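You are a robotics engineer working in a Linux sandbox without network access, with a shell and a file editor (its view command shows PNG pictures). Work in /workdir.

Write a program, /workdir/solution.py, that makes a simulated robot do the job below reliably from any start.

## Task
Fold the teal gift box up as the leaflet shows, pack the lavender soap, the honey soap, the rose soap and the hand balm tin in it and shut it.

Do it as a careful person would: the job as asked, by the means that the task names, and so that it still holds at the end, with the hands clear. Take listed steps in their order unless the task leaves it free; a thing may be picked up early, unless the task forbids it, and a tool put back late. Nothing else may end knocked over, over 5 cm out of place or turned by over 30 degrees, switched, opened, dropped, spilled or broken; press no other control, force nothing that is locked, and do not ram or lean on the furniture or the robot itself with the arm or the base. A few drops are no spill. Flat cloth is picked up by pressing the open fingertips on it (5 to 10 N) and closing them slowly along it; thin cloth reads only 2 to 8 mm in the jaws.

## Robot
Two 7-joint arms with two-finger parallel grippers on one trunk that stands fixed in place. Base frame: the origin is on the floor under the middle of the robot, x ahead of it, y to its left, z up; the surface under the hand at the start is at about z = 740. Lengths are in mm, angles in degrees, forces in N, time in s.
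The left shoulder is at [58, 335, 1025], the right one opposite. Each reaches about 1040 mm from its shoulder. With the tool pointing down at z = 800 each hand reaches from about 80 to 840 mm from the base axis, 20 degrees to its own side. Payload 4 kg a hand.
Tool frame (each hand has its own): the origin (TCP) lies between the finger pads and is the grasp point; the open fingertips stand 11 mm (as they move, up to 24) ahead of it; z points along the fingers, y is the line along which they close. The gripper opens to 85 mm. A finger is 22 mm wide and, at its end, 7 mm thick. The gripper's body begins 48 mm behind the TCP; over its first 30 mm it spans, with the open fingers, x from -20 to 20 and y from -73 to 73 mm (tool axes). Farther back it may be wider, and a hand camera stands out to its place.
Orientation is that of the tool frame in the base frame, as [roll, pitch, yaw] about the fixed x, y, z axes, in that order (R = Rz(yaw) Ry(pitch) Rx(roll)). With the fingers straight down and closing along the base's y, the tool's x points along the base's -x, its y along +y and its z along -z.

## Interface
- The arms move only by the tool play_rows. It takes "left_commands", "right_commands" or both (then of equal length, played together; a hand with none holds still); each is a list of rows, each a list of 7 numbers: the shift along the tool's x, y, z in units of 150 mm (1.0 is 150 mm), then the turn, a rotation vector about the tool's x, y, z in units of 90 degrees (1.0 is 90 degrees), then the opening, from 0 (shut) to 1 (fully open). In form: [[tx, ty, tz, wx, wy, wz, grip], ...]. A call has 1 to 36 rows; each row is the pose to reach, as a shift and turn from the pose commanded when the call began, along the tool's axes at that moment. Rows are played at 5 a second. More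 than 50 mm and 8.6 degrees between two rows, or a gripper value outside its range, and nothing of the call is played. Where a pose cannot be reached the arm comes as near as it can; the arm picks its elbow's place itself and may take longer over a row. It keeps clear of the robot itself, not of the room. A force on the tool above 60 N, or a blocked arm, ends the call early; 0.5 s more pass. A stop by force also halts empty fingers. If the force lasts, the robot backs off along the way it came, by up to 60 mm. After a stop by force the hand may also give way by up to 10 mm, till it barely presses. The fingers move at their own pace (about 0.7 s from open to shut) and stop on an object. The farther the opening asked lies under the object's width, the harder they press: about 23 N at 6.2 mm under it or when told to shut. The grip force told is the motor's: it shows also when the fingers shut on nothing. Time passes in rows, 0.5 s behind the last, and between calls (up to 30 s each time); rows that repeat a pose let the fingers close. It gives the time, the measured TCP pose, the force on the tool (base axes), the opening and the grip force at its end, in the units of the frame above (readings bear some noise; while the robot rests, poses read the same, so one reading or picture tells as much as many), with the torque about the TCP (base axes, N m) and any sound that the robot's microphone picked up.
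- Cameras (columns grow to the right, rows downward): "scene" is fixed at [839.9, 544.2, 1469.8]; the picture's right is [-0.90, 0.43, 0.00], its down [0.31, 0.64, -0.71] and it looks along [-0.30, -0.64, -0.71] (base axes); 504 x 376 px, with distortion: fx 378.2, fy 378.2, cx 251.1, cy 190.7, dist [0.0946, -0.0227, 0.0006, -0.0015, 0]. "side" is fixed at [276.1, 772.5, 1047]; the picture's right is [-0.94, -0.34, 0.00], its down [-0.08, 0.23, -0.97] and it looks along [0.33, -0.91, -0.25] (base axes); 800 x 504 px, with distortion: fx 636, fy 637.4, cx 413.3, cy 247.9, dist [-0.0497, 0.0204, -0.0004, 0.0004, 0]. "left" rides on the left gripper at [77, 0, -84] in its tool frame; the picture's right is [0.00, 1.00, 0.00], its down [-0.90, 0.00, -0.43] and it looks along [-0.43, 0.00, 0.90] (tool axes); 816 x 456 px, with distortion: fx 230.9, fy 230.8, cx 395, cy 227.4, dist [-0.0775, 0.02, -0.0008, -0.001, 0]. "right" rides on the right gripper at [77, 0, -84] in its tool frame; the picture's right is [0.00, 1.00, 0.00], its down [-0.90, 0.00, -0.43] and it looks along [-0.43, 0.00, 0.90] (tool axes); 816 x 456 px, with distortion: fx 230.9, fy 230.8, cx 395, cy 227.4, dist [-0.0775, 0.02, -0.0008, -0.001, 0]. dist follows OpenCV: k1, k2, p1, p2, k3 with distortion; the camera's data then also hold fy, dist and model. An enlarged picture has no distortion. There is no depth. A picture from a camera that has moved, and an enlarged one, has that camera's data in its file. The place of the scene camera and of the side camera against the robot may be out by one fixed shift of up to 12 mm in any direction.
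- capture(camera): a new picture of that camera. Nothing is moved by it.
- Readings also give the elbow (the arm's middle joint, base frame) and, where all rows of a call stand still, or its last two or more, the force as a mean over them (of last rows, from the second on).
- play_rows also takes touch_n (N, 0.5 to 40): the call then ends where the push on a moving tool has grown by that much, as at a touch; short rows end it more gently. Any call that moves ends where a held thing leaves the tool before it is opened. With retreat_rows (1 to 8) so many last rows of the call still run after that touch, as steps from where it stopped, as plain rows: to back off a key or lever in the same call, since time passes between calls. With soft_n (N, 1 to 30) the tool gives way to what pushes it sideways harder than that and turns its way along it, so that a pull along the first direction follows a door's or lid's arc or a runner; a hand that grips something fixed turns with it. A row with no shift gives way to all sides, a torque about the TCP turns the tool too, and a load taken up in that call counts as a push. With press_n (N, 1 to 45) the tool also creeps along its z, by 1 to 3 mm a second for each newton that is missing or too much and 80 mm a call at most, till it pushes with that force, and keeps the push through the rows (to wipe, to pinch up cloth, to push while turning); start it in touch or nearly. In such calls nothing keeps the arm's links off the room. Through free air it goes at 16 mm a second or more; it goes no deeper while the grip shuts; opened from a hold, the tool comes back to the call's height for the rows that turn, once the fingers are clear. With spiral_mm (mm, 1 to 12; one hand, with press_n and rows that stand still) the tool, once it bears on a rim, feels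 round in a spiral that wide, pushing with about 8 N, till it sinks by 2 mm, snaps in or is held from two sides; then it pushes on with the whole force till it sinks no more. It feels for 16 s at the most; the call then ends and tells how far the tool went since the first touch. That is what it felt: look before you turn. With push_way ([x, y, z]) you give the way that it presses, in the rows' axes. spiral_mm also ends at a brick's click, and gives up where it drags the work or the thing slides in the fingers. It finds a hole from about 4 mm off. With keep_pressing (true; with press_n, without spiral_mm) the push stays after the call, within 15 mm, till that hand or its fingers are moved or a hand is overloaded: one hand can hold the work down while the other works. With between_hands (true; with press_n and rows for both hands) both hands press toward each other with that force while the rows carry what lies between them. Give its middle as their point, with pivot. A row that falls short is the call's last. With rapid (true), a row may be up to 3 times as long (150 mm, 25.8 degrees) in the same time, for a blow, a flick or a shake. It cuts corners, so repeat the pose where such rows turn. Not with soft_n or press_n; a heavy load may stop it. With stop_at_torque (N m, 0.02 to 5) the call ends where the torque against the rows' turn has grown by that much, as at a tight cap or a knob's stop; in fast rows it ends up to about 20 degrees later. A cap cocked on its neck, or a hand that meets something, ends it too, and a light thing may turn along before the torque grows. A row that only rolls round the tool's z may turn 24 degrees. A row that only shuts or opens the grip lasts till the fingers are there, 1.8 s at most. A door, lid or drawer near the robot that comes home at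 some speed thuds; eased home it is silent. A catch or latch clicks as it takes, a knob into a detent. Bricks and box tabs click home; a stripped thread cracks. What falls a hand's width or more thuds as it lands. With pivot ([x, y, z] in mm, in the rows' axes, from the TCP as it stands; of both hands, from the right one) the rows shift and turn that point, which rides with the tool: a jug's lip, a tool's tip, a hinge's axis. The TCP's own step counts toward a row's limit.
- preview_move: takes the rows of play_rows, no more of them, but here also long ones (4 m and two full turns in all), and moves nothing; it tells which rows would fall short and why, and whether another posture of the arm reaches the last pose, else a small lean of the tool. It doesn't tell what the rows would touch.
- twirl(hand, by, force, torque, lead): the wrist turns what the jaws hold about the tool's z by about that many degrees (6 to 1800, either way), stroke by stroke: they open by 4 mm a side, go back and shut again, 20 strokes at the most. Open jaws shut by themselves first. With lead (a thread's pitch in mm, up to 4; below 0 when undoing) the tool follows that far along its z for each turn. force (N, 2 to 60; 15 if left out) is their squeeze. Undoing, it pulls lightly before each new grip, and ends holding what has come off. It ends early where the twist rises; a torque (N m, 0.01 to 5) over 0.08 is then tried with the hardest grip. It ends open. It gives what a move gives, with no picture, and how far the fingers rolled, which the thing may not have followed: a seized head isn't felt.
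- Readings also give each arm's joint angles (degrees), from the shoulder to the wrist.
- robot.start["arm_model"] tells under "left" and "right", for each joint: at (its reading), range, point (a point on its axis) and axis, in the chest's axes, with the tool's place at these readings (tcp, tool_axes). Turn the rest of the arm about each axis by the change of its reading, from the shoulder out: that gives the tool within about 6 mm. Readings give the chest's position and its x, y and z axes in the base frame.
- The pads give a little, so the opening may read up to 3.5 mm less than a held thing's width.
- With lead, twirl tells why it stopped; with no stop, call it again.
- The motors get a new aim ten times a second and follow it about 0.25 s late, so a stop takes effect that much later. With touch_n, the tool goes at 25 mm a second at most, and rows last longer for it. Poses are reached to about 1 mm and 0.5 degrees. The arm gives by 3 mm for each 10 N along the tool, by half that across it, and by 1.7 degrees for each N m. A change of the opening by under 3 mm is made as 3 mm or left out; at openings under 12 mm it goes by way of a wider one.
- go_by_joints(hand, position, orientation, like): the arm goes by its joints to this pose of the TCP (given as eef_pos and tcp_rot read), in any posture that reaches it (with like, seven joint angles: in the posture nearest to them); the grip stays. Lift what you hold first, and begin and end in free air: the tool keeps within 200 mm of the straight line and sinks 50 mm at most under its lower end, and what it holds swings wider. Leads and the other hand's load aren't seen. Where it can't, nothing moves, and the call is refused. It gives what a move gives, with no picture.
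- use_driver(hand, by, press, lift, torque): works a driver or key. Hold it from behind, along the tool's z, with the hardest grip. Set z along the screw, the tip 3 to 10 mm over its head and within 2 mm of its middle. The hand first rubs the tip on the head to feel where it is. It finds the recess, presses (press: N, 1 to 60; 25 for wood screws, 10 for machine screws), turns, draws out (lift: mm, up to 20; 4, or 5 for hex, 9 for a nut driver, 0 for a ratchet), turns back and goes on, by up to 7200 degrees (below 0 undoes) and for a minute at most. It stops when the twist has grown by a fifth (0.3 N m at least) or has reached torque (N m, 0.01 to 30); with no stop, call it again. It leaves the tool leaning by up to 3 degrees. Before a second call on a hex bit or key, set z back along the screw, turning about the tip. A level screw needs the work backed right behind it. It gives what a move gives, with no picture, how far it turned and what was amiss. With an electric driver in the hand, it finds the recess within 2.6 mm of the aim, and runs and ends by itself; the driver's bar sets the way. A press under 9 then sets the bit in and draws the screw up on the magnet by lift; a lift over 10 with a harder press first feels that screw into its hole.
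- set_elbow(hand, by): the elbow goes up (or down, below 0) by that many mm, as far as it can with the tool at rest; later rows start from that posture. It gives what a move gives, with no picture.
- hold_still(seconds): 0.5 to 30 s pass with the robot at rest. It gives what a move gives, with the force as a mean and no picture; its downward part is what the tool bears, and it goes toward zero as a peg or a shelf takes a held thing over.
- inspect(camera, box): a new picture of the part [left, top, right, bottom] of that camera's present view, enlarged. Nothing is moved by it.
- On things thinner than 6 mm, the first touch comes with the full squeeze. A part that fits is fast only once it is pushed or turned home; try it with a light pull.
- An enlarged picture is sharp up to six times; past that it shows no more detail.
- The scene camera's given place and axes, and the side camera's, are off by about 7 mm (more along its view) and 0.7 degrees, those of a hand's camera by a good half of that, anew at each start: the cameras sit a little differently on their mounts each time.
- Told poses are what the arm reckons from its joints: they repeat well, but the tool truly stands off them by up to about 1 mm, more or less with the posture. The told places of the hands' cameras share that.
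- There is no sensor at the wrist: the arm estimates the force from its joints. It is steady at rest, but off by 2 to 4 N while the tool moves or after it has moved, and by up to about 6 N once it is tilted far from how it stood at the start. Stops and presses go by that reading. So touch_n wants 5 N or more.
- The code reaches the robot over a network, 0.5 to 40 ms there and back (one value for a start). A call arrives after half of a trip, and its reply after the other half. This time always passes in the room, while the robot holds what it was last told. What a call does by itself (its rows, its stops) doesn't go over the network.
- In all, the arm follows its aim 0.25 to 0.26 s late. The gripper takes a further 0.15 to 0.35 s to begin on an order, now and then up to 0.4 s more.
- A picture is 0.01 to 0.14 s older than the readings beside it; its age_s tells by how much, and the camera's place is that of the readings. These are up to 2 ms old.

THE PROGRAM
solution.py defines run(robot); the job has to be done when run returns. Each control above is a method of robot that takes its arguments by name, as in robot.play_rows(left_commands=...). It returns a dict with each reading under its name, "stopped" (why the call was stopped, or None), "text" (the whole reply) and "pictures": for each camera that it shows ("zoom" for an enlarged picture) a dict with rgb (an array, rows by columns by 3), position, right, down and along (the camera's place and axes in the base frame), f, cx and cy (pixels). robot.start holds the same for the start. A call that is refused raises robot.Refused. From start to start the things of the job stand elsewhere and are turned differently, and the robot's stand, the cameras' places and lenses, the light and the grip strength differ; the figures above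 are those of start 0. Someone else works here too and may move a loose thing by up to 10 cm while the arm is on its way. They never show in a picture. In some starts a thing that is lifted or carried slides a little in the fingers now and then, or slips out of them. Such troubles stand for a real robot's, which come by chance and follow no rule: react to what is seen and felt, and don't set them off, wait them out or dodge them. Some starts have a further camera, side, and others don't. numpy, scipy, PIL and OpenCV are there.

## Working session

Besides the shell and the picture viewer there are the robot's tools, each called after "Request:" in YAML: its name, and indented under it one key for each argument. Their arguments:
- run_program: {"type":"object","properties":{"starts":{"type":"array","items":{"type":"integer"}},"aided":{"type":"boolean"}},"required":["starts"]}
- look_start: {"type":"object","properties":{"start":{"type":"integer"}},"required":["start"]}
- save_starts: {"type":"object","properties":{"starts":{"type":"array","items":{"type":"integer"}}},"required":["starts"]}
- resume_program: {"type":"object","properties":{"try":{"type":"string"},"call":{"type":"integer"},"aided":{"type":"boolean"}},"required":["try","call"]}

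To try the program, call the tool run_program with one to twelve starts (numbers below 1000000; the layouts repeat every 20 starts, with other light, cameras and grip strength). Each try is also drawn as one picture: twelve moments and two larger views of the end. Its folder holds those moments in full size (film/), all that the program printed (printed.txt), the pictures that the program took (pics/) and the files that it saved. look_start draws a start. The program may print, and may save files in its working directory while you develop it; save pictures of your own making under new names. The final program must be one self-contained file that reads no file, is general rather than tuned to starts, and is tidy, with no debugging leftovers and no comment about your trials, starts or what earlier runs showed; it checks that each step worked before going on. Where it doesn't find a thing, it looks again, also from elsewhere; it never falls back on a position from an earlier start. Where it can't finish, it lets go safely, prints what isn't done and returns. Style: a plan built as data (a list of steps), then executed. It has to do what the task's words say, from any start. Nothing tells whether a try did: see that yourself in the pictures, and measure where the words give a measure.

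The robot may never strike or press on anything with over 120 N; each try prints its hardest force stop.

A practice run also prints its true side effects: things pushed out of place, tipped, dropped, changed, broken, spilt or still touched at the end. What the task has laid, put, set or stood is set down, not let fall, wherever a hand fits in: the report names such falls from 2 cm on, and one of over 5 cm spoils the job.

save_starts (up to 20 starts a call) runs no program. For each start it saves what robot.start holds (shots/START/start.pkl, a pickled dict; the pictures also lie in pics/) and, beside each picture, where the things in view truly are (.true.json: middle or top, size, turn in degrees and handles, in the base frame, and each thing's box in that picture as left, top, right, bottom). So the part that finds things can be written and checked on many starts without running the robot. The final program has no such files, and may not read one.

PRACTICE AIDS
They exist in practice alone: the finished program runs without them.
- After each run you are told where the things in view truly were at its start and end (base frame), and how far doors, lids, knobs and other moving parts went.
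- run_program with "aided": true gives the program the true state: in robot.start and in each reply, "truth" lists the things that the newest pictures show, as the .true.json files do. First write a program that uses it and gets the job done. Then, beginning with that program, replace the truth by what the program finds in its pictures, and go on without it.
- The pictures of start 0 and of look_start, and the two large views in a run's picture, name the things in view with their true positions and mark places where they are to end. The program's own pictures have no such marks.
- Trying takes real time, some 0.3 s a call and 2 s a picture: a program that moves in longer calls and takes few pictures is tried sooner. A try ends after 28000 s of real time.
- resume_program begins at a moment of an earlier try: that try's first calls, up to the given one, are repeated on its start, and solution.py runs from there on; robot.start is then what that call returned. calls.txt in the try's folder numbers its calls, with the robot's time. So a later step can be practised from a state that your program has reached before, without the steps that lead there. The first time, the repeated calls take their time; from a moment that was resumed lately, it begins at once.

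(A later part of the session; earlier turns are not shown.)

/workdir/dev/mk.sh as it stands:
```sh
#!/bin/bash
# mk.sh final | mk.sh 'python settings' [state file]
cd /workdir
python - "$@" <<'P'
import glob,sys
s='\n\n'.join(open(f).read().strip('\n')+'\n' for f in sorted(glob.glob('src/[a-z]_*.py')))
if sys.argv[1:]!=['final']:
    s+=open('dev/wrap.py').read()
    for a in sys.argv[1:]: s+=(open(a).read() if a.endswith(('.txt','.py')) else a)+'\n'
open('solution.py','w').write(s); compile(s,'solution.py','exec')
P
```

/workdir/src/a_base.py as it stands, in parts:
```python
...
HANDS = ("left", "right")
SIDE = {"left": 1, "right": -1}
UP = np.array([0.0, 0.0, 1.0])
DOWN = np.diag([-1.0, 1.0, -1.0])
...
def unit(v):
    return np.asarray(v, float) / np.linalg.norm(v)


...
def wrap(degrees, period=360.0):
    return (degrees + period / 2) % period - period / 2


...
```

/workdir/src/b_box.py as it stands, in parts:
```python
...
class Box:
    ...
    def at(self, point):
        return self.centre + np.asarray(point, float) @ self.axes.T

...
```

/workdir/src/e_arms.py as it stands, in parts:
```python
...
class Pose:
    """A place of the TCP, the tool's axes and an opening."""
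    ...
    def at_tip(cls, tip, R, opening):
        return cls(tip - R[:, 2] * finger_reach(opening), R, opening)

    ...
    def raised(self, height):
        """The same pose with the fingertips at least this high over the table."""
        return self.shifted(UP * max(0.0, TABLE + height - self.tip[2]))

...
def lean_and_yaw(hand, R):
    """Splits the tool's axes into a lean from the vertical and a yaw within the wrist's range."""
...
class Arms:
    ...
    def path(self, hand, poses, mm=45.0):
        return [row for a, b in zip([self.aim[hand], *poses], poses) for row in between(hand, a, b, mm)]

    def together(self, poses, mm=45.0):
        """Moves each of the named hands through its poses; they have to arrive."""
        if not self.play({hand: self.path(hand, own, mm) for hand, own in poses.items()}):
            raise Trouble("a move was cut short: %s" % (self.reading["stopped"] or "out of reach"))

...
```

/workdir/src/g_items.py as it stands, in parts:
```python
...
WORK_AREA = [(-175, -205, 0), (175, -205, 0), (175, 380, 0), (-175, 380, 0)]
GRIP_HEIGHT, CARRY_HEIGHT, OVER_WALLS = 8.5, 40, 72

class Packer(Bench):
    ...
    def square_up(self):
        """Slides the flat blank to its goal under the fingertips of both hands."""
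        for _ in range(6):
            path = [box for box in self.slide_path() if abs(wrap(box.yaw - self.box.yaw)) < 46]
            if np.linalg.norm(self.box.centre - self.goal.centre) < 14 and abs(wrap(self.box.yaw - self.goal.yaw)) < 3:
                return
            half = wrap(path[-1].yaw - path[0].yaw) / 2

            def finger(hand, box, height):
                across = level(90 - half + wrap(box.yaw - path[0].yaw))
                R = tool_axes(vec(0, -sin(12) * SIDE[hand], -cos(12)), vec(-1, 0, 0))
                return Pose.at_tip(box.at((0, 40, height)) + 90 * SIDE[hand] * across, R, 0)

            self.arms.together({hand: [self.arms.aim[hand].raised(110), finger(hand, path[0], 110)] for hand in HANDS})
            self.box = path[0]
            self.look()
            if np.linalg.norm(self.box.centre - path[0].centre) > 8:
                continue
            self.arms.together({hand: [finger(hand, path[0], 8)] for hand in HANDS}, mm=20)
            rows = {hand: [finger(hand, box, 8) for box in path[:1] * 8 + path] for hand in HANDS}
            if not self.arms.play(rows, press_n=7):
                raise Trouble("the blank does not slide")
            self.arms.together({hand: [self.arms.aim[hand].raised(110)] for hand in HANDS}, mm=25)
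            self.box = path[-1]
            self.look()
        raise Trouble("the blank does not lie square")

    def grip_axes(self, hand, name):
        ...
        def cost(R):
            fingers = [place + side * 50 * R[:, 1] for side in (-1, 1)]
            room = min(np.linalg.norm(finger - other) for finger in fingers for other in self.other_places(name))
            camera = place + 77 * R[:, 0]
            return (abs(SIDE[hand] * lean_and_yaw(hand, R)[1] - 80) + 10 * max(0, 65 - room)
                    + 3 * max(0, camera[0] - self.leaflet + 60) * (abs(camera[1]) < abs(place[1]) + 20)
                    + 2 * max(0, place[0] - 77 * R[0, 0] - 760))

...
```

Request:
run_program:
  starts: [0,19,3]
  aided: true

```text
start 0: the program ran to its end; ended at 44 s after 23 calls; force stops 0; side effects: none; picture: runs/034_start0/film.png
truly, at the start (base frame, mm): teal gift box middle [562.0, -71.0, 741.0], turned 8.0 degrees; lavender soap middle [534.0, 323.0, 750.0], turned 78.0 degrees; teal gift box inside top [561.0, -69.0, 743.0], turned 8.0 degrees; honey soap middle [711.0, 193.0, 750.0], turned 38.0 degrees; rose soap middle [530.0, -406.0, 750.0], turned -140.0 degrees; hand balm tin middle [633.0, -309.0, 749.0], turned 16.0 degrees; teal gift box lid flap middle [525.0, 184.0, 741.0], turned to 0.0 degrees (shut 90.0, open 0.0); teal gift box lid middle [537.0, 104.0, 741.0], turned to -0.0 degrees (shut 90.0, open 0.0); teal gift box left lid wing middle [423.0, 90.0, 741.0], turned to 0.0 degrees (shut 90.0, open 0.0); teal gift box right lid wing middle [650.0, 123.0, 741.0], turned to 0.0 degrees (shut 90.0, open 0.0); teal gift box back wall middle [549.0, 19.0, 741.0], turned to -0.0 degrees (shut 90.0, open 0.0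); teal gift box left back ear middle [425.0, 1.0, 741.0], turned to 0.0 degrees (shut 90.0, open 0.0); teal gift box left front ear middle [450.0, -180.0, 741.0], turned to -0.0 degrees (shut 90.0, open 0.0); teal gift box right back ear middle [673.0, 36.0, 741.0], turned to 0.0 degrees (shut 90.0, open 0.0); teal gift box inner wall middle [582.0, -214.0, 741.0], turned to -0.0 degrees (shut 90.0, open 0.0); teal gift box wall top middle [578.0, -188.0, 741.0], turned to -0.0 degrees (shut 90.0, open 0.0)
truly, at the end (base frame, mm): teal gift box middle [562.0, -71.0, 741.0], turned 8.0 degrees; lavender soap middle [530.0, 410.0, 750.0], turned -90.0 degrees; teal gift box inside top [561.0, -69.0, 743.0], turned 8.0 degrees; honey soap middle [711.0, 193.0, 750.0], turned 38.0 degrees; rose soap middle [530.0, -406.0, 750.0], turned -140.0 degrees; hand balm tin middle [633.0, -309.0, 749.0], turned 16.0 degrees; teal gift box wall top middle [578.0, -188.0, 741.0], turned to -0.0 degrees (shut 90.0, open 0.0); teal gift box right lid wing middle [650.0, 123.0, 741.0], turned to 0.0 degrees (shut 90.0, open 0.0); teal gift box front wall middle [574.0, -161.0, 741.0], turned to -0.0 degrees (shut 90.0, open 0.0); teal gift box inner wall middle [582.0, -214.0, 741.0], turned to -0.0 degrees (shut 90.0, open 0.0); teal gift box left front ear middle [450.0, -180.0, 741.0], turned to -0.0 degrees (shut 90.0, open 0.0); teal gift box lid flap middle [525.0, 184.0, 741.0], turned to 0.0 degrees (shut 90.0, open 0.0); teal gift box left side middle [437.0, -88.0, 741.0], turned to 0.0 degrees (shut 90.0, open 0.0); teal gift box lid middle [537.0, 104.0, 741.0], turned to -0.0 degrees (shut 90.0, open 0.0); teal gift box right back ear middle [673.0, 36.0, 741.0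], turned to 0.0 degrees (shut 90.0, open 0.0); teal gift box right front ear middle [699.0, -145.0, 741.0], turned to -0.0 degrees (shut 90.0, open 0.0)
truly, parts that move: teal gift box lid flap turns from 90 (shut) to 0 (open) degrees: 0 at the start, 0 to 0 on the way, 0 at the end; teal gift box lid turns from 90 (shut) to 0 (open) degrees: -0 at the start, -0 to -0 on the way, -0 at the end; teal gift box left lid wing turns from 90 (shut) to 0 (open) degrees: 0 at the start, 0 to 0 on the way, 0 at the end; teal gift box right lid wing turns from 90 (shut) to 0 (open) degrees: 0 at the start, 0 to 0 on the way, 0 at the end; teal gift box back wall turns from 90 (shut) to 0 (open) degrees: -0 at the start, -0 to -0 on the way, -0 at the end; teal gift box left back ear turns from 90 (shut) to 0 (open) degrees: 0 at the start, 0 to 0 on the way, 0 at the end; teal gift box left front ear turns from 90 (shut) to 0 (open) degrees: -0 at the start, -0 to -0 on the way, -0 at the end; teal gift box right back ear turns from 90 (shut) to 0 (open) degrees: 0 at the start, 0 to 0 on the way, 0 at the end
[0] find the things #0 t=0 wall=0
  spot lave [532.0, 320.0] 75 s=0.78 err [-2.0, -3.0] -3 z750 tilt0
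  spot hone [712.0, 192.0] 30 s=0.72 err [1.0, -1.0] -8 z750 tilt0
  spot rose [528.0, -404.0] 45 s=0.77 err [-2.0, 2.0] 5 z750 tilt0
  spot hand [632.0, -312.0] 0 s=0.92 err [-1.0, -3.0] -16 z749 tilt0
[1] make room for the box #10 t=14 wall=16
   #11 t=23 L[-21.0 411.6 99.4] F[0 1 1] w85 
  spot lave [534.0, 322.0] 78 s=0.88 err [0.0, -0.0] 0 z750 tilt0
   #13 t=24 L[28.4 394.1 27.4] F[0 1 0] w81 
   #14 t=26 L[27.4 394.2 13.4] F[0 2 0] w81 
   #15 t=27 L[27.5 394.1 8.5] F[0 2 0] w66 
   #16 t=28 L[28.0 394.4 40.0] F[0 1 -2] w66 
   #17 t=33 L[35.3 481.8 42.7] F[1 2 0] w66 
   #18 t=34 L[35.9 481.1 34.5] F[0 4 0] w66 
   #19 t=38 L[35.5 481.7 8.6] F[0 0 0] w66 
   #20 t=39 L[35.5 481.7 10.8] F[0 0 0] w73 
   #21 t=41 L[35.4 481.3 72.9] F[0 0 0] w73 
   #22 t=44 L[151.7 286.0 100.6] F[2 1 2] w85 left hand out of reach, approached as far as the arm can: row 7 (row 7: joint 7 at its end (1 is at the shoulder); short by 22.0 mm and 4.0 degrees)
  TROUBLE a move was cut short: out of reach
  snap fail #23 at [562.0 -72.0] 8.0 err [0.0 -1.2] 0.0

start 19: the program ran to its end; ended at 135 s after 91 calls; force stops 0; side effects: none; picture: runs/034_start19/film.png
truly, at the start (base frame, mm): teal gift box middle [503.0, 40.0, 741.0], turned -100.0 degrees; lavender soap middle [729.0, 345.0, 750.0], turned -58.0 degrees; teal gift box inside top [504.0, 40.0, 743.0], turned -100.0 degrees; honey soap middle [642.0, 313.0, 750.0], turned 173.0 degrees; rose soap middle [557.0, -161.0, 750.0], turned -67.0 degrees; hand balm tin middle [607.0, -330.0, 749.0], turned -123.0 degrees; teal gift box left side middle [525.0, 164.0, 741.0], turned to 0.0 degrees (shut 90.0, open 0.0); teal gift box left front ear middle [434.0, 180.0, 741.0], turned to -0.0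 degrees (shut 90.0, open 0.0); teal gift box left back ear middle [614.0, 148.0, 741.0], turned to 0.0 degrees (shut 90.0, open 0.0); teal gift box right side middle [480.0, -83.0, 741.0], turned to 0.0 degrees (shut 90.0, open 0.0); teal gift box right front ear middle [390.0, -67.0, 741.0], turned to -0.0 degrees (shut 90.0, open 0.0); teal gift box right back ear middle [569.0, -99.0, 741.0], turned to 0.0 degrees (shut 90.0, open 0.0); teal gift box front wall middle [413.0, 56.0, 741.0], turned to -0.0 degrees (shut 90.0, open 0.0); teal gift box left lid wing middle [699.0, 122.0, 741.0], turned to 0.0 degrees (shut 90.0, open 0.0); teal gift box wall top middle [386.0, 61.0, 741.0], turned to -0.0 degrees (shut 90.0, open 0.0); teal gift box inner wall middle [360.0, 66.0, 741.0], turned to -0.0 degrees (shut 90.0, open 0.0)
truly, at the end (base frame, mm): teal gift box middle [490.0, 28.0, 742.0], turned -158.0 degrees; lavender soap middle [729.0, 345.0, 750.0], turned -58.0 degrees; teal gift box inside top [490.0, 26.0, 743.0], turned -158.0 degrees; honey soap middle [642.0, 313.0, 750.0], turned 173.0 degrees; rose soap middle [542.0, -411.0, 750.0], turned 90.0 degrees; hand balm tin middle [650.0, -410.0, 749.0], turned -48.0 degrees; teal gift box back wall middle [523.0, -57.0, 742.0], turned to 0.0 degrees (shut 90.0, open 0.0); teal gift box lid middle [555.0, -136.0, 742.0], turned to -0.0 degrees (shut 90.0, open 0.0); teal gift box left side middle [606.0, 75.0, 742.0], turned to 0.0 degrees (shut 90.0, open 0.0); teal gift box right back ear middle [407.0, -103.0, 742.0], turned to 0.1 degrees (shut 90.0, open 0.0); teal gift box front wall middle [456.0, 112.0, 742.0], turned to 0.0 degrees (shut 90.0, open 0.0); teal gift box right lid wing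 middle [450.0, -181.0, 742.0], turned to 0.1 degrees (shut 90.0, open 0.0); teal gift box left front ear middle [571.0, 160.0, 742.0], turned to 0.0 degrees (shut 90.0, open 0.0); teal gift box wall top middle [445.0, 137.0, 742.0], turned to -0.0 degrees (shut 90.0, open 0.0); teal gift box inner wall middle [435.0, 162.0, 742.0], turned to -0.0 degrees (shut 90.0, open 0.0); teal gift box right side middle [373.0, -19.0, 742.0], turned to 0.0 degrees (shut 90.0, open 0.0)
truly, parts that move: teal gift box left side turns from 90 (shut) to 0 (open) degrees: 0 at the start, 0 to 0 on the way, 0 at the end; teal gift box left front ear turns from 90 (shut) to 0 (open) degrees: -0 at the start, -0 to -0 on the way, 0 at the end; teal gift box left back ear turns from 90 (shut) to 0 (open) degrees: 0 at the start, 0 to 0 on the way, 0 at the end; teal gift box right side turns from 90 (shut) to 0 (open) degrees: 0 at the start, 0 to 0 on the way, 0 at the end; teal gift box right front ear turns from 90 (shut) to 0 (open) degrees: -0 at the start, -0 to -0 on the way, 0 at the end; teal gift box right back ear turns from 90 (shut) to 0 (open) degrees: 0 at the start, 0 to 0.1 on the way, 0.1 at the end; teal gift box front wall turns from 90 (shut) to 0 (open) degrees: -0 at the start, -0 to -0 on the way, 0 at the end; teal gift box left lid wing turns from 90 (shut) to 0 (open) degrees: 0 at the start, 0 to 0 on the way, 0 at the end
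259.6 err [-0.8 0.1] -0.4
   #40 t=67 L[75.8 -7.6 8.1] F[-1 1 0] w0 R[-75.9 86.5 6.5] F[1 2 -1] w0 
   #41 t=72 L[60.7 44.6 3.1] F[-3 3 6] w0 R[-110.6 13.5 1.6] F[6 2 8] w0 
   #42 t=74 L[60.3 45.5 106.8] F[-1 0 0] w0 R[-110.9 10.1 102.9] F[2 1 -1] w0 
  look #45 at [494.0 34.0] 241.0 err [-0.9 -0.3] 0.0
   #46 t=75 L[55.6 -30.3 107.2] F[0 0 -2] w0 R[-57.5 107.5 102.0] F[0 2 0] w0 
  look #48 at [494.0 34.0] 241.0 err [-0.7 -0.4] -0.0
   #49 t=77 L[55.4 -30.4 4.7] F[-1 0 0] w0 R[-57.0 106.7 2.0] F[1 2 1] w0 
   #50 t=83 L[65.3 27.3 3.1] F[-3 4 6] w0 R[-112.0 44.8 1.8] F[6 0 7] w0 
   #51 t=85 L[65.2 27.2 108.2] F[0 1 -1] w0 R[-114.2 43.1 106.8] F[2 1 -1] w0 
  look #54 at [495.0 28.0] 222.4 err [-0.4 -0.3] -0.6
   #55 t=86 L[33.3 -43.6 107.2] F[-1 0 -3] w0 R[-35.2 122.9 105.5] F[2 0 -2] w0 
  look #57 at [495.0 28.0] 222.4 err [-0.4 -0.3] -0.6
   #58 t=89 L[32.9 -43.3 5.4] F[0 1 0] w0 R[-35.4 122.2 4.0] F[2 1 -2] w0 
   #59 t=96 L[66.1 -1.5 2.9] F[-3 2 5] w0 R[-93.0 78.4 1.9] F[6 1 6] w0 
   #60 t=98 L[65.7 -0.6 107.3] F[0 0 -2] w0 R[-95.7 75.9 103.6] F[1 2 -2] w0 
  look #63 at [491.0 26.0] 210.9 err [-0.9 0.2] -0.1
   #64 t=100 L[24.5 -46.4 107.7] F[-1 0 0] w0 R[-26.4 123.5 102.6] F[2 2 -2] w0 
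  look #66 at [491.0 26.0] 210.9 err [-0.8 0.1] -0.1
   #67 t=102 L[23.4 -46.0 4.6] F[-2 -1 1] w0 R[-28.3 123.2 1.9] F[1 0 2] w0 
   #68 t=109 L[60.6 -20.2 2.9] F[-6 2 7] w0 R[-67.8 101.1 2.1] F[4 1 6] w0 
   #69 t=111 L[61.9 -20.1 107.3] F[0 2 -2] w0 R[-71.0 99.1 105.9] F[2 2 -2] w0 
  look #72 at [491.0 27.0] 206.9 err [-1.0 0.2] -0.1
   #73 t=112 L[21.4 -47.3 105.7] F[0 1 0] w0 R[-23.2 126.0 105.0] F[3 3 -2] w0 
  look #75 at [491.0 27.0] 206.8 err [-0.9 -0.0] -0.2
   #76 t=114 L[22.1 -47.4 3.8] F[-2 0 0] w0 R[-25.2 125.4 3.1] F[2 2 -1] w0 
   #77 t=121 L[57.5 -25.8 3.0] F[-6 1 7] w0 R[-56.8 109.7 2.0] F[5 -1 5] w0 
   #78 t=123 L[59.1 -25.5 106.9] F[0 1 0] w0 R[-59.9 108.2 105.7] F[2 3 -2] w0 
  look #81 at [490.0 27.0] 203.7 err [-1.0 -0.2] -0.3
   #82 t=124 L[19.9 -48.2 106.6] F[-1 1 0] w0 R[-21.6 126.2 103.9] F[0 2 -2] w0 
  look #84 at [490.0 27.0] 203.7 err [-0.9 -0.2] -0.3
   #85 t=126 L[19.2 -47.5 3.9] F[0 2 -2] w0 R[-23.0 125.4 2.7] F[1 2 -2] w0 
   #86 t=133 L[55.7 -30.9 2.9] F[-6 1 6] w0 R[-49.3 112.7 1.9] F[6 2 6] w0 
   #87 t=135 L[57.2 -30.9 107.7] F[0 -1 -2] w0 R[-51.9 112.6 105.3] F[2 2 -1] w0 
  look #90 at [489.0 28.0] 201.8 err [-1.1 -0.1] -0.2
  TROUBLE the blank does not lie square
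  snap fail #91 at [489.0 28.0] 201.8 err [-1.1 -0.1] -0.2

start 3: the program ran to its end; ended at 150 s after 85 calls; force stops 0; side effects: none; picture: runs/034_start3/film.png
truly, at the start (base frame, mm): teal gift box middle [383.0, 221.0, 741.0], turned -158.0 degrees; lavender soap middle [601.0, 455.0, 750.0], turned 30.0 degrees; teal gift box inside top [383.0, 219.0, 743.0], turned -158.0 degrees; honey soap middle [317.0, 418.0, 750.0], turned 149.0 degrees; rose soap middle [695.0, -134.0, 750.0], turned 6.0 degrees; hand balm tin middle [486.0, -169.0, 749.0], turned 22.0 degrees; teal gift box left front ear middle [464.0, 354.0, 741.0], turned to -0.0 degrees (shut 90.0, open 0.0); teal gift box left side middle [499.0, 269.0, 741.0], turned to 0.0 degrees (shut 90.0, open 0.0); teal gift box wall top middle [338.0, 330.0, 741.0], turned to 0.0 degrees (shut 90.0, open 0.0); teal gift box inner wall middle [328.0, 355.0, 741.0], turned to 0.0 degrees (shut 90.0, open 0.0); teal gift box front wall middle [348.0, 305.0, 741.0], turned to -0.0 degrees (shut 90.0, open 0.0); teal gift box right lid wing middle [344.0, 12.0, 741.0], turned to 0.0 degrees (shut 90.0, open 0.0); teal gift box left back ear middle [533.0, 185.0, 741.0], turned to 0.0 degrees (shut 90.0, open 0.0); teal gift box lid middle [449.0, 58.0, 741.0], turned to 0.0 degrees (shut 90.0, open 0.0); teal gift box lid flap middle [480.0, -17.0, 741.0], turned to 0.0 degrees (shut 90.0, open 0.0); teal gift box right back ear middle [301.0, 90.0, 741.0], turned to 0.0 degrees (shut 90.0, open 0.0)
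truly, at the end (base frame, mm): teal gift box middle [428.0, 33.0, 742.0], turned -174.0 degrees; lavender soap middle [601.0, 455.0, 750.0], turned 30.0 degrees; teal gift box inside top [429.0, 31.0, 743.0], turned -174.0 degrees; honey soap middle [400.0, 471.0, 750.0], turned 89.0 degrees; rose soap middle [695.0, -134.0, 750.0], turned 6.0 degrees; hand balm tin middle [489.0, -410.0, 749.0], turned 97.0 degrees; teal gift box lid middle [447.0, -143.0, 741.0], turned to 0.0 degrees (shut 90.0, open 0.0); teal gift box front wall middle [419.0, 123.0, 742.0], turned to 0.0 degrees (shut 90.0, open 0.0); teal gift box back wall middle [438.0, -57.0, 742.0], turned to -0.0 degrees (shut 90.0, open 0.0); teal gift box wall top middle [416.0, 150.0, 742.0], turned to 0.0 degrees (shut 90.0, open 0.0); teal gift box inner wall middle [413.0, 177.0, 742.0], turned to 0.0 degrees (shut 90.0, open 0.0); teal gift box left front ear middle [544.0, 138.0, 742.0], turned to 0.0 degrees (shut 90.0, open 0.0); teal gift box right lid wing middle [333.0, -157.0, 742.0], turned to 0.1 degrees (shut 90.0, open 0.0); teal gift box left side middle [553.0, 46.0, 742.0], turned to 0.0 degrees (shut 90.0, open 0.0); teal gift box lid flap middle [455.0, -223.0, 742.0], turned to 0.0 degrees (shut 90.0, open 0.0); teal gift box right back ear middle [313.0, -70.0, 742.0], turned to 0.0 degrees (shut 90.0, open 0.0)
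truly, parts that move: teal gift box left front ear turns from 90 (shut) to 0 (open) degrees: -0 at the start, -0 to -0 on the way, 0 at the end; teal gift box left side turns from 90 (shut) to 0 (open) degrees: 0 at the start, 0 to 0 on the way, 0 at the end; teal gift box wall top turns from 90 (shut) to 0 (open) degrees: 0 at the start, 0 to 0 on the way, 0 at the end; teal gift box inner wall turns from 90 (shut) to 0 (open) degrees: 0 at the start, 0 to 0 on the way, 0 at the end; teal gift box front wall turns from 90 (shut) to 0 (open) degrees: -0 at the start, -0 to -0 on the way, 0 at the end; teal gift box right lid wing turns from 90 (shut) to 0 (open) degrees: 0 at the start, 0 to 0.1 on the way, 0.1 at the end; teal gift box left back ear turns from 90 (shut) to 0 (open) degrees: 0 at the start, 0 to 0 on the way, 0 at the end; teal gift box lid turns from 90 (shut) to 0 (open) degrees: 0 at the start, 0 to 0 on the way, 0 at the end
 #38 at [383.0 221.0] 202.1 err [-0.5 -0.3] 0.1
   #39 t=80 L[15.5 -48.0 7.3] F[1 0 1] w0 R[-17.5 129.0 7.8] F[1 0 2] w0 
   #40 t=87 L[13.4 160.8 3.6] F[1 2 2] w0 R[-79.8 304.3 2.7] F[0 8 12] w0 
   #41 t=89 L[13.4 160.3 109.3] F[1 0 0] w0 R[-82.7 307.6 104.0] F[1 -1 -1] w0 
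  look #44 at [408.0 59.0] 196.0 err [0.2 -0.3] 0.0
   #45 t=91 L[12.5 -50.4 109.5] F[1 0 -2] w0 R[-14.8 131.8 103.4] F[0 -1 -1] w0 
  look #47 at [408.0 60.0] 196.0 err [-0.5 0.8] -0.0
   #48 t=93 L[12.4 -47.8 7.0] F[1 1 0] w0 R[-15.9 135.0 2.9] F[-1 -2 8] w0 
   #49 t=100 L[45.8 -6.1 3.3] F[-3 3 7] w0 R[-26.8 159.8 2.6] F[3 3 7] w0 
   #50 t=101 L[46.1 -5.5 108.1] F[1 0 -2] w0 R[-27.6 162.1 107.1] F[-1 1 -1] w0 
  look #52 at [424.0 37.0] 188.9 err [-0.1 -1.3] -0.1
   #53 t=103 L[7.5 -49.7 107.4] F[2 -1 0] w0 R[-7.5 131.7 106.8] F[0 0 0] w0 
  look #55 at [424.0 37.0] 188.9 err [-0.2 -1.2] -0.1
   #56 t=105 L[7.8 -49.0 6.1] F[2 1 1] w0 R[-9.2 132.3 4.2] F[2 0 1] w0 
   #57 t=112 L[27.3 -37.9 3.3] F[-3 2 8] w0 R[-13.1 136.0 2.7] F[2 2 6] w0 
   #58 t=114 L[28.8 -38.1 107.6] F[0 0 0] w0 R[-14.1 137.4 106.8] F[2 0 -1] w0 
  look #60 at [426.0 34.0] 187.2 err [-0.5 -0.8] 0.2
   #61 t=115 L[7.6 -50.0 107.8] F[2 0 0] w0 R[-6.8 130.9 106.6] F[0 0 0] w0 
  look #63 at [426.0 34.0] 187.3 err [-0.8 -0.7] 0.3
   #64 t=117 L[7.9 -48.9 5.1] F[1 0 2] w0 R[-7.3 131.3 3.9] F[1 0 2] w0 
   #65 t=124 L[24.0 -42.1 3.1] F[-4 1 7] w0 R[-9.3 133.3 2.7] F[4 2 7] w0 
   #66 t=125 L[25.9 -42.3 107.6] F[0 0 1] w0 R[-10.8 134.1 106.8] F[0 -1 -1] w0 
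  look #68 at [428.0 33.0] 186.4 err [-0.1 -0.5] -0.6
   #69 t=126 L[7.0 -49.6 107.4] F[1 1 -1] w0 R[-7.0 131.1 106.9] F[-1 0 1] w0 
  look #71 at [427.0 32.0] 186.4 err [-0.7 -0.7] -0.6
   #72 t=129 L[7.4 -49.0 5.3] F[0 1 1] w0 R[-7.1 130.6 4.1] F[2 -1 1] w0 
   #73 t=136 L[22.0 -43.6 3.2] F[-4 1 8] w0 R[-8.1 130.9 2.7] F[5 0 7] w0 
   #74 t=137 L[24.1 -43.5 107.9] F[1 1 -1] w0 R[-10.0 131.8 106.9] F[1 -1 -1] w0 
  look #76 at [428.0 32.0] 186.1 err [0.0 -0.6] 0.1
   #77 t=139 L[6.4 -50.0 107.9] F[1 1 0] w0 R[-6.4 131.3 106.3] F[2 0 0] w0 
  look #79 at [428.0 32.0] 186.1 err [0.2 -0.6] 0.1
   #80 t=140 L[6.6 -50.0 5.0] F[1 0 0] w0 R[-7.5 131.4 4.4] F[1 1 2] w0 
   #81 t=148 L[19.2 -44.3 3.1] F[-5 2 6] w0 R[-7.6 131.3 2.9] F[4 1 7] w0 
   #82 t=149 L[21.6 -45.1 106.8] F[1 1 -1] w0 R[-10.0 131.6 106.8] F[1 0 0] w0 
  look #84 at [428.0 32.0] 185.9 err [0.4 -0.9] -0.1
  TROUBLE the blank does not lie square
  snap fail #85 at [428.0 32.0] 185.9 err [0.4 -0.9] -0.1
```

```bash
cd /workdir; python - <<'E'
s=open('src/g_items.py').read()
a=s.index("            half = wrap(path[-1].yaw"); b=s.index("            self.arms.together({hand: [self.arms.aim[hand].raised(110), finger")
s=s[:a]+'''            halfway = path[len(path) // 2]
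            pair = max(DRAG_POINTS, key=lambda pair: abs(unit(np.diff(halfway.at(pair), axis=0)[0])[1]))
            points = dict(zip(HANDS, sorted(pair, key=lambda point: -halfway.at(point)[1])))

            def finger(hand, box, height):
                taut = UP * height + (path.index(box) / len(path)) * 3 * unit(points[hand] - np.mean(pair, axis=0))
                return Pose.at_tip(box.at(points[hand] + taut), DOWN, 0)

'''+s[b:]
s=s.replace("GRIP_HEIGHT, CARRY","""DRAG_POINTS = [[(0, -145, 0), (0, 257, 0)], [(-126, 0, 0), (126, 0, 0)],
               [(126, -90, 0), (-116, 190, 0)], [(-126, -90, 0), (116, 190, 0)]]
GRIP_HEIGHT, CARRY""",1)
s=s.replace("press_n=7","press_n=9")
s=s.replace('''            return (abs(SIDE[hand] * lean_and_yaw(hand, R)[1] - 80) + 10 * max(0, 65 - room)
''','''            twist = SIDE[hand] * lean_and_yaw(hand, R)[1]
            return (abs(twist - 80) + 1000 * (not -20 < twist < 275) + 10 * max(0, 65 - room)
''')
open('src/g_items.py','w').write(s)
E
dev/mk.sh 'SNAP_STEPS=range(2,30);VERBOSE_STEPS=(9,)'
```

```text
(no output)
```

Request:
run_program:
  starts: [0,19,3]
  aided: true

```text
start 0: the program ran to its end; ended at 144 s after 78 calls; force stops 0; side effects: gift box is still touched; picture: runs/035_start0/film.png
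truly, at the start (base frame, mm): teal gift box middle [562.0, -71.0, 741.0], turned 8.0 degrees; lavender soap middle [534.0, 323.0, 750.0], turned 78.0 degrees; teal gift box inside top [561.0, -69.0, 743.0], turned 8.0 degrees; honey soap middle [711.0, 193.0, 750.0], turned 38.0 degrees; rose soap middle [530.0, -406.0, 750.0], turned -140.0 degrees; hand balm tin middle [633.0, -309.0, 749.0], turned 16.0 degrees; teal gift box lid flap middle [525.0, 184.0, 741.0], turned to 0.0 degrees (shut 90.0, open 0.0); teal gift box lid middle [537.0, 104.0, 741.0], turned to -0.0 degrees (shut 90.0, open 0.0); teal gift box left lid wing middle [423.0, 90.0, 741.0], turned to 0.0 degrees (shut 90.0, open 0.0); teal gift box right lid wing middle [650.0, 123.0, 741.0], turned to 0.0 degrees (shut 90.0, open 0.0); teal gift box back wall middle [549.0, 19.0, 741.0], turned to -0.0 degrees (shut 90.0, open 0.0); teal gift box left back ear middle [425.0, 1.0, 741.0], turned to 0.0 degrees (shut 90.0, open 0.0); teal gift box left front ear middle [450.0, -180.0, 741.0], turned to -0.0 degrees (shut 90.0, open 0.0); teal gift box right back ear middle [673.0, 36.0, 741.0], turned to 0.0 degrees (shut 90.0, open 0.0); teal gift box inner wall middle [582.0, -214.0, 741.0], turned to -0.0 degrees (shut 90.0, open 0.0); teal gift box wall top middle [578.0, -188.0, 741.0], turned to -0.0 degrees (shut 90.0, open 0.0)
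truly, at the end (base frame, mm): teal gift box middle [521.0, -38.0, 741.0], turned 1.0 degrees; lavender soap middle [531.0, 410.0, 750.0], turned -90.0 degrees; teal gift box inside top [521.0, -36.0, 743.0], turned 1.0 degrees; honey soap middle [660.0, 410.0, 750.0], turned -90.0 degrees; rose soap middle [530.0, -406.0, 750.0], turned -140.0 degrees; hand balm tin middle [633.0, -309.0, 749.0], turned 16.0 degrees; teal gift box back wall middle [519.0, 53.0, 742.0], turned to 0.1 degrees (shut 90.0, open 0.0); teal gift box right side middle [625.0, -36.0, 766.0], turned to 85.0 degrees (shut 90.0, open 0.0); teal gift box right back ear middle [630.0, 54.0, 765.0], turned to -15.5 degrees (shut 90.0, open 0.0); teal gift box left side middle [395.0, -40.0, 741.0], turned to 0.0 degrees (shut 90.0, open 0.0); teal gift box lid middle [518.0, 139.0, 742.0], turned to -0.1 degrees (shut 90.0, open 0.0); teal gift box left front ear middle [397.0, -132.0, 742.0], turned to 0.0 degrees (shut 90.0, open 0.0); teal gift box left back ear middle [394.0, 50.0, 742.0], turned to 0.0 degrees (shut 90.0, open 0.0); teal gift box front wall middle [523.0, -128.0, 742.0], turned to 0.0 degrees (shut 90.0, open 0.0); teal gift box wall top middle [523.0, -156.0, 742.0], turned to -0.0 degrees (shut 90.0, open 0.0); teal gift box right front ear middle [634.0, -127.0, 765.0], turned to -15.5 degrees (shut 90.0, open 0.0)
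truly, parts that move: teal gift box lid flap turns from 90 (shut) to 0 (open) degrees: 0 at the start, 0 to 0 on the way, 0 at the end; teal gift box lid turns from 90 (shut) to 0 (open) degrees: -0 at the start, -0.1 to -0 on the way, -0.1 at the end; teal gift box left lid wing turns from 90 (shut) to 0 (open) degrees: 0 at the start, 0 to 0 on the way, 0 at the end; teal gift box right lid wing turns from 90 (shut) to 0 (open) degrees: 0 at the start, 0 to 0 on the way, 0 at the end; teal gift box back wall turns from 90 (shut) to 0 (open) degrees: -0 at the start, -0 to 0.1 on the way, 0.1 at the end; teal gift box left back ear turns from 90 (shut) to 0 (open) degrees: 0 at the start, 0 to 0 on the way, 0 at the end; teal gift box left front ear turns from 90 (shut) to 0 (open) degrees: -0 at the start, -0 to -0 on the way, 0 at the end; teal gift box right back ear turns from 90 (shut) to 0 (open) degrees: 0 at the start, -37.1 to 0 on the way, -15.5 at the end
[0] find the things #0 t=0 wall=0
  spot lave [532.0, 320.0] 75 s=0.78 err [-2.0, -3.0] -3 z750 tilt0
  spot hone [712.0, 192.0] 30 s=0.72 err [1.0, -1.0] -8 z750 tilt0
  spot rose [528.0, -404.0] 45 s=0.79 err [-2.0, 2.0] 5 z750 tilt0
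  spot hand [632.0, -312.0] 0 s=0.92 err [-1.0, -3.0] -16 z749 tilt0
[1] make room for the box #10 t=14 wall=16
  spot lave [534.0, 322.0] 78 s=0.88 err [0.0, -0.0] 0 z750 tilt0
  spot hone [711.0, 192.0] 38 s=0.84 err [0.0, -1.0] 0 z750 tilt0
[2] lay the blank square #34 t=64 wall=54
  look #37 at [562.0 -72.0] 8.0 err [-0.3 -0.8] 0.0
  look #42 at [519.0 -37.0] 1.3 err [0.5 -1.6] 0.3
  snap s02 #43 at [519.0 -37.0] 1.3 err [0.5 -1.6] 0.3
[3] hold the floor #43 t=76 wall=77
  look #49 at [519.0 -37.0] 1.3 err [0.8 -1.8] 0.3
  look #54 at [519.0 -37.0] 1.3 err [0.9 -1.6] 0.3
  snap s03 #55 at [519.0 -37.0] 1.3 err [0.9 -1.6] 0.3
[4] fold the far side up #55 t=89 wall=90
  look #65 at [518.0 -37.0] 0.7 err [0.4 0.2] -0.3 fs=85/85 ffe=-15/-16 fbe=-14/-16
  snap s04 #66 at [518.0 -37.0] 0.7 err [0.4 0.2] -0.3
[5] fold the near side up #66 t=116 wall=130
  look #77 at [521.0 -39.0] 1.1 err [0.3 -0.9] 0.1 fbe=-17/-16
  TROUBLE the near side stands at -1 degrees
  snap fail #78 at [521.0 -39.0] 1.1 err [0.3 -0.9] 0.1

start 19: the program ran to its end; ended at 137 s after 81 calls; force stops 0; side effects: gift box is still touched; picture: runs/035_start19/film.png
truly, at the start (base frame, mm): teal gift box middle [503.0, 40.0, 741.0], turned -100.0 degrees; lavender soap middle [729.0, 345.0, 750.0], turned -58.0 degrees; teal gift box inside top [504.0, 40.0, 743.0], turned -100.0 degrees; honey soap middle [642.0, 313.0, 750.0], turned 173.0 degrees; rose soap middle [557.0, -161.0, 750.0], turned -67.0 degrees; hand balm tin middle [607.0, -330.0, 749.0], turned -123.0 degrees; teal gift box left side middle [525.0, 164.0, 741.0], turned to 0.0 degrees (shut 90.0, open 0.0); teal gift box left front ear middle [434.0, 180.0, 741.0], turned to -0.0 degrees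 (shut 90.0, open 0.0); teal gift box left back ear middle [614.0, 148.0, 741.0], turned to 0.0 degrees (shut 90.0, open 0.0); teal gift box right side middle [480.0, -83.0, 741.0], turned to 0.0 degrees (shut 90.0, open 0.0); teal gift box right front ear middle [390.0, -67.0, 741.0], turned to -0.0 degrees (shut 90.0, open 0.0); teal gift box right back ear middle [569.0, -99.0, 741.0], turned to 0.0 degrees (shut 90.0, open 0.0); teal gift box front wall middle [413.0, 56.0, 741.0], turned to -0.0 degrees (shut 90.0, open 0.0); teal gift box left lid wing middle [699.0, 122.0, 741.0], turned to 0.0 degrees (shut 90.0, open 0.0); teal gift box wall top middle [386.0, 61.0, 741.0], turned to -0.0 degrees (shut 90.0, open 0.0); teal gift box inner wall middle [360.0, 66.0, 741.0], turned to -0.0 degrees (shut 90.0, open 0.0)
truly, at the end (base frame, mm): teal gift box middle [514.0, 31.0, 741.0], turned -177.0 degrees; lavender soap middle [729.0, 345.0, 750.0], turned -58.0 degrees; teal gift box inside top [514.0, 30.0, 743.0], turned -177.0 degrees; honey soap middle [642.0, 313.0, 750.0], turned 173.0 degrees; rose soap middle [541.0, -411.0, 750.0], turned 90.0 degrees; hand balm tin middle [651.0, -410.0, 749.0], turned -48.0 degrees; teal gift box back wall middle [519.0, -59.0, 741.0], turned to 0.0 degrees (shut 90.0, open 0.0); teal gift box left side middle [639.0, 39.0, 742.0], turned to 0.0 degrees (shut 90.0, open 0.0); teal gift box lid middle [524.0, -145.0, 742.0], turned to -0.0 degrees (shut 90.0, open 0.0); teal gift box left back ear middle [644.0, -52.0, 742.0], turned to 0.0 degrees (shut 90.0, open 0.0); teal gift box left front ear middle [634.0, 131.0, 742.0], turned to 0.0 degrees (shut 90.0, open 0.0); teal gift box right back ear middle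 [394.0, -66.0, 742.0], turned to 0.0 degrees (shut 90.0, open 0.0); teal gift box right side middle [388.0, 24.0, 742.0], turned to 0.0 degrees (shut 90.0, open 0.0); teal gift box front wall middle [509.0, 122.0, 742.0], turned to 0.0 degrees (shut 90.0, open 0.0); teal gift box wall top middle [507.0, 149.0, 742.0], turned to -0.0 degrees (shut 90.0, open 0.0); teal gift box left lid wing middle [639.0, -141.0, 742.0], turned to 0.0 degrees (shut 90.0, open 0.0)
truly, parts that move: teal gift box left side turns from 90 (shut) to 0 (open) degrees: 0 at the start, 0 to 0 on the way, 0 at the end; teal gift box left front ear turns from 90 (shut) to 0 (open) degrees: -0 at the start, -0 to -0 on the way, 0 at the end; teal gift box left back ear turns from 90 (shut) to 0 (open) degrees: 0 at the start, 0 to 0 on the way, 0 at the end; teal gift box right side turns from 90 (shut) to 0 (open) degrees: 0 at the start, 0 to 0 on the way, 0 at the end; teal gift box right front ear turns from 90 (shut) to 0 (open) degrees: -0 at the start, -0 to -0 on the way, 0 at the end; teal gift box right back ear turns from 90 (shut) to 0 (open) degrees: 0 at the start, 0 to 0 on the way, 0 at the end; teal gift box front wall turns from 90 (shut) to 0 (open) degrees: -0 at the start, -0 to -0 on the way, 0 at the end; teal gift box left lid wing turns from 90 (shut) to 0 (open) degrees: 0 at the start, 0 to 0 on the way, 0 at the end
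[0] find the things #0 t=0 wall=0
  spot lave [724.0, 340.0] 120 s=0.77 err [-5.0, -5.0] -2 z750 tilt0
  spot hone [640.0, 312.0] 0 s=0.77 err [-2.0, -1.0] 7 z750 tilt0
  spot rose [556.0, -164.0] 120 s=0.79 err [-1.0, -3.0] 7 z750 tilt0
  spot hand [608.0, -332.0] 0 s=0.94 err [1.0, -2.0] -57 z749 tilt0
[1] make room for the box #10 t=13 wall=16
  spot rose [557.0, -162.0] 112 s=0.76 err [0.0, -0.0] -1 z750 tilt0
  spot hand [606.0, -330.0] 0 s=0.93 err [-0.0, 0.0] -57 z749 tilt0
[2] lay the blank square #32 t=59 wall=51
  look #35 at [502.0 40.0] 259.7 err [-0.8 0.3] -0.3
  look #40 at [504.0 41.0] 224.0 err [-1.2 -0.3] 0.0
  look #43 at [504.0 41.0] 224.0 err [-1.1 -0.2] 0.0
  look #48 at [514.0 32.0] 187.6 err [-0.1 0.2] -0.4
  look #51 at [514.0 32.0] 187.5 err [-0.2 -0.1] -0.5
  look #56 at [512.0 30.0] 182.7 err [-0.6 0.5] -0.3
  snap s02 #57 at [512.0 30.0] 182.7 err [-0.6 0.5] -0.3
[3] hold the floor #57 t=94 wall=110
  look #63 at [512.0 29.0] 182.7 err [-0.6 -0.0] -0.3
  look #68 at [513.0 29.0] 182.7 err [-0.4 0.3] -0.3
  snap s03 #69 at [513.0 29.0] 182.7 err [-0.4 0.3] -0.3
[4] fold the far side up #69 t=108 wall=124
  look #80 at [514.0 31.0] 183.3 err [-0.3 0.2] 0.3
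  TROUBLE the far side stands at -1 degrees
  snap fail #81 at [514.0 31.0] 183.3 err [-0.3 0.2] 0.3

start 3: the program ran to its end; ended at 138 s after 75 calls; force stops 0; side effects: gift box is still touched; picture: runs/035_start3/film.png
truly, at the start (base frame, mm): teal gift box middle [383.0, 221.0, 741.0], turned -158.0 degrees; lavender soap middle [601.0, 455.0, 750.0], turned 30.0 degrees; teal gift box inside top [383.0, 219.0, 743.0], turned -158.0 degrees; honey soap middle [317.0, 418.0, 750.0], turned 149.0 degrees; rose soap middle [695.0, -134.0, 750.0], turned 6.0 degrees; hand balm tin middle [486.0, -169.0, 749.0], turned 22.0 degrees; teal gift box left front ear middle [464.0, 354.0, 741.0], turned to -0.0 degrees (shut 90.0, open 0.0); teal gift box left side middle [499.0, 269.0, 741.0], turned to 0.0 degrees (shut 90.0, open 0.0); teal gift box wall top middle [338.0, 330.0, 741.0], turned to 0.0 degrees (shut 90.0, open 0.0); teal gift box inner wall middle [328.0, 355.0, 741.0], turned to 0.0 degrees (shut 90.0, open 0.0); teal gift box front wall middle [348.0, 305.0, 741.0], turned to -0.0 degrees (shut 90.0, open 0.0); teal gift box right lid wing middle [344.0, 12.0, 741.0], turned to 0.0 degrees (shut 90.0, open 0.0); teal gift box left back ear middle [533.0, 185.0, 741.0], turned to 0.0 degrees (shut 90.0, open 0.0); teal gift box lid middle [449.0, 58.0, 741.0], turned to 0.0 degrees (shut 90.0, open 0.0); teal gift box lid flap middle [480.0, -17.0, 741.0], turned to 0.0 degrees (shut 90.0, open 0.0); teal gift box right back ear middle [301.0, 90.0, 741.0], turned to 0.0 degrees (shut 90.0, open 0.0)
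truly, at the end (base frame, mm): teal gift box middle [441.0, 38.0, 741.0], turned -178.0 degrees; lavender soap middle [601.0, 455.0, 750.0], turned 30.0 degrees; teal gift box inside top [441.0, 36.0, 743.0], turned -178.0 degrees; honey soap middle [400.0, 470.0, 750.0], turned 90.0 degrees; rose soap middle [695.0, -134.0, 750.0], turned 6.0 degrees; hand balm tin middle [479.0, -410.0, 749.0], turned 97.0 degrees; teal gift box back wall middle [444.0, -53.0, 741.0], turned to 0.0 degrees (shut 90.0, open 0.0); teal gift box left side middle [566.0, 41.0, 742.0], turned to 0.0 degrees (shut 90.0, open 0.0); teal gift box lid middle [446.0, -139.0, 741.0], turned to -0.0 degrees (shut 90.0, open 0.0); teal gift box left back ear middle [569.0, -49.0, 742.0], turned to 0.0 degrees (shut 90.0, open 0.0); teal gift box left front ear middle [563.0, 134.0, 742.0], turned to 0.0 degrees (shut 90.0, open 0.0); teal gift box right back ear middle [318.0, -56.0, 742.0], turned to 0.0 degrees (shut 90.0, open 0.0); teal gift box right side middle [315.0, 34.0, 742.0], turned to 0.0 degrees (shut 90.0, open 0.0); teal gift box front wall middle [438.0, 128.0, 742.0], turned to 0.0 degrees (shut 90.0, open 0.0); teal gift box wall top middle [437.0, 156.0, 742.0], turned to -0.0 degrees (shut 90.0, open 0.0); teal gift box left lid wing middle [561.0, -138.0, 742.0], turned to 0.0 degrees (shut 90.0, open 0.0)
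truly, parts that move: teal gift box left front ear turns from 90 (shut) to 0 (open) degrees: -0 at the start, -0 to -0 on the way, 0 at the end; teal gift box left side turns from 90 (shut) to 0 (open) degrees: 0 at the start, 0 to 0 on the way, 0 at the end; teal gift box wall top turns from 90 (shut) to 0 (open) degrees: 0 at the start, 0 to 0 on the way, -0 at the end; teal gift box inner wall turns from 90 (shut) to 0 (open) degrees: 0 at the start, 0 to 0 on the way, 0 at the end; teal gift box front wall turns from 90 (shut) to 0 (open) degrees: -0 at the start, -0 to -0 on the way, 0 at the end; teal gift box right lid wing turns from 90 (shut) to 0 (open) degrees: 0 at the start, 0 to 0 on the way, 0 at the end; teal gift box left back ear turns from 90 (shut) to 0 (open) degrees: 0 at the start, 0 to 0 on the way, 0 at the end; teal gift box lid turns from 90 (shut) to 0 (open) degrees: 0 at the start, 0 to 0 on the way, -0 at the end
[0] find the things #0 t=0 wall=0
  spot lave [600.0, 452.0] 30 s=0.88 err [-1.0, -3.0] 0 z750 tilt0
  spot hone [316.0, 412.0] 150 s=0.75 err [-1.0, -6.0] 1 z750 tilt0
  spot rose [696.0, -136.0] 0 s=0.71 err [1.0, -2.0] -6 z750 tilt0
  spot hand [484.0, -172.0] 0 s=0.91 err [-2.0, -3.0] -22 z749 tilt0
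[1] make room for the box #11 t=30 wall=25
  spot hone [318.0, 416.0] 148 s=0.81 err [0.0, -2.0] -1 z750 tilt0
  spot hand [485.0, -168.0] 0 s=0.94 err [-1.0, 0.0] -22 z749 tilt0
[2] lay the blank square #34 t=72 wall=57
  look #37 at [383.0 221.0] 202.1 err [-0.3 -0.1] 0.1
  look #42 at [437.0 57.0] 185.1 err [-0.5 -0.7] 0.1
  look #45 at [436.0 58.0] 185.4 err [-0.7 0.4] 0.4
  look #50 at [441.0 36.0] 181.3 err [0.6 -0.5] -0.7
  snap s02 #51 at [441.0 36.0] 181.3 err [0.6 -0.5] -0.7
[3] hold the floor #51 t=98 wall=103
  look #57 at [440.0 36.0] 181.4 err [-0.1 -0.1] -0.6
  look #62 at [440.0 36.0] 181.4 err [-0.0 -1.2] -0.6
  snap s03 #63 at [440.0 36.0] 181.4 err [-0.0 -1.2] -0.6
[4] fold the far side up #63 t=111 wall=118
  look #74 at [440.0 36.0] 181.8 err [-0.5 -1.9] -0.2
  TROUBLE the far side stands at -1 degrees
  snap fail #75 at [440.0 36.0] 181.8 err [-0.5 -1.9] -0.2
```

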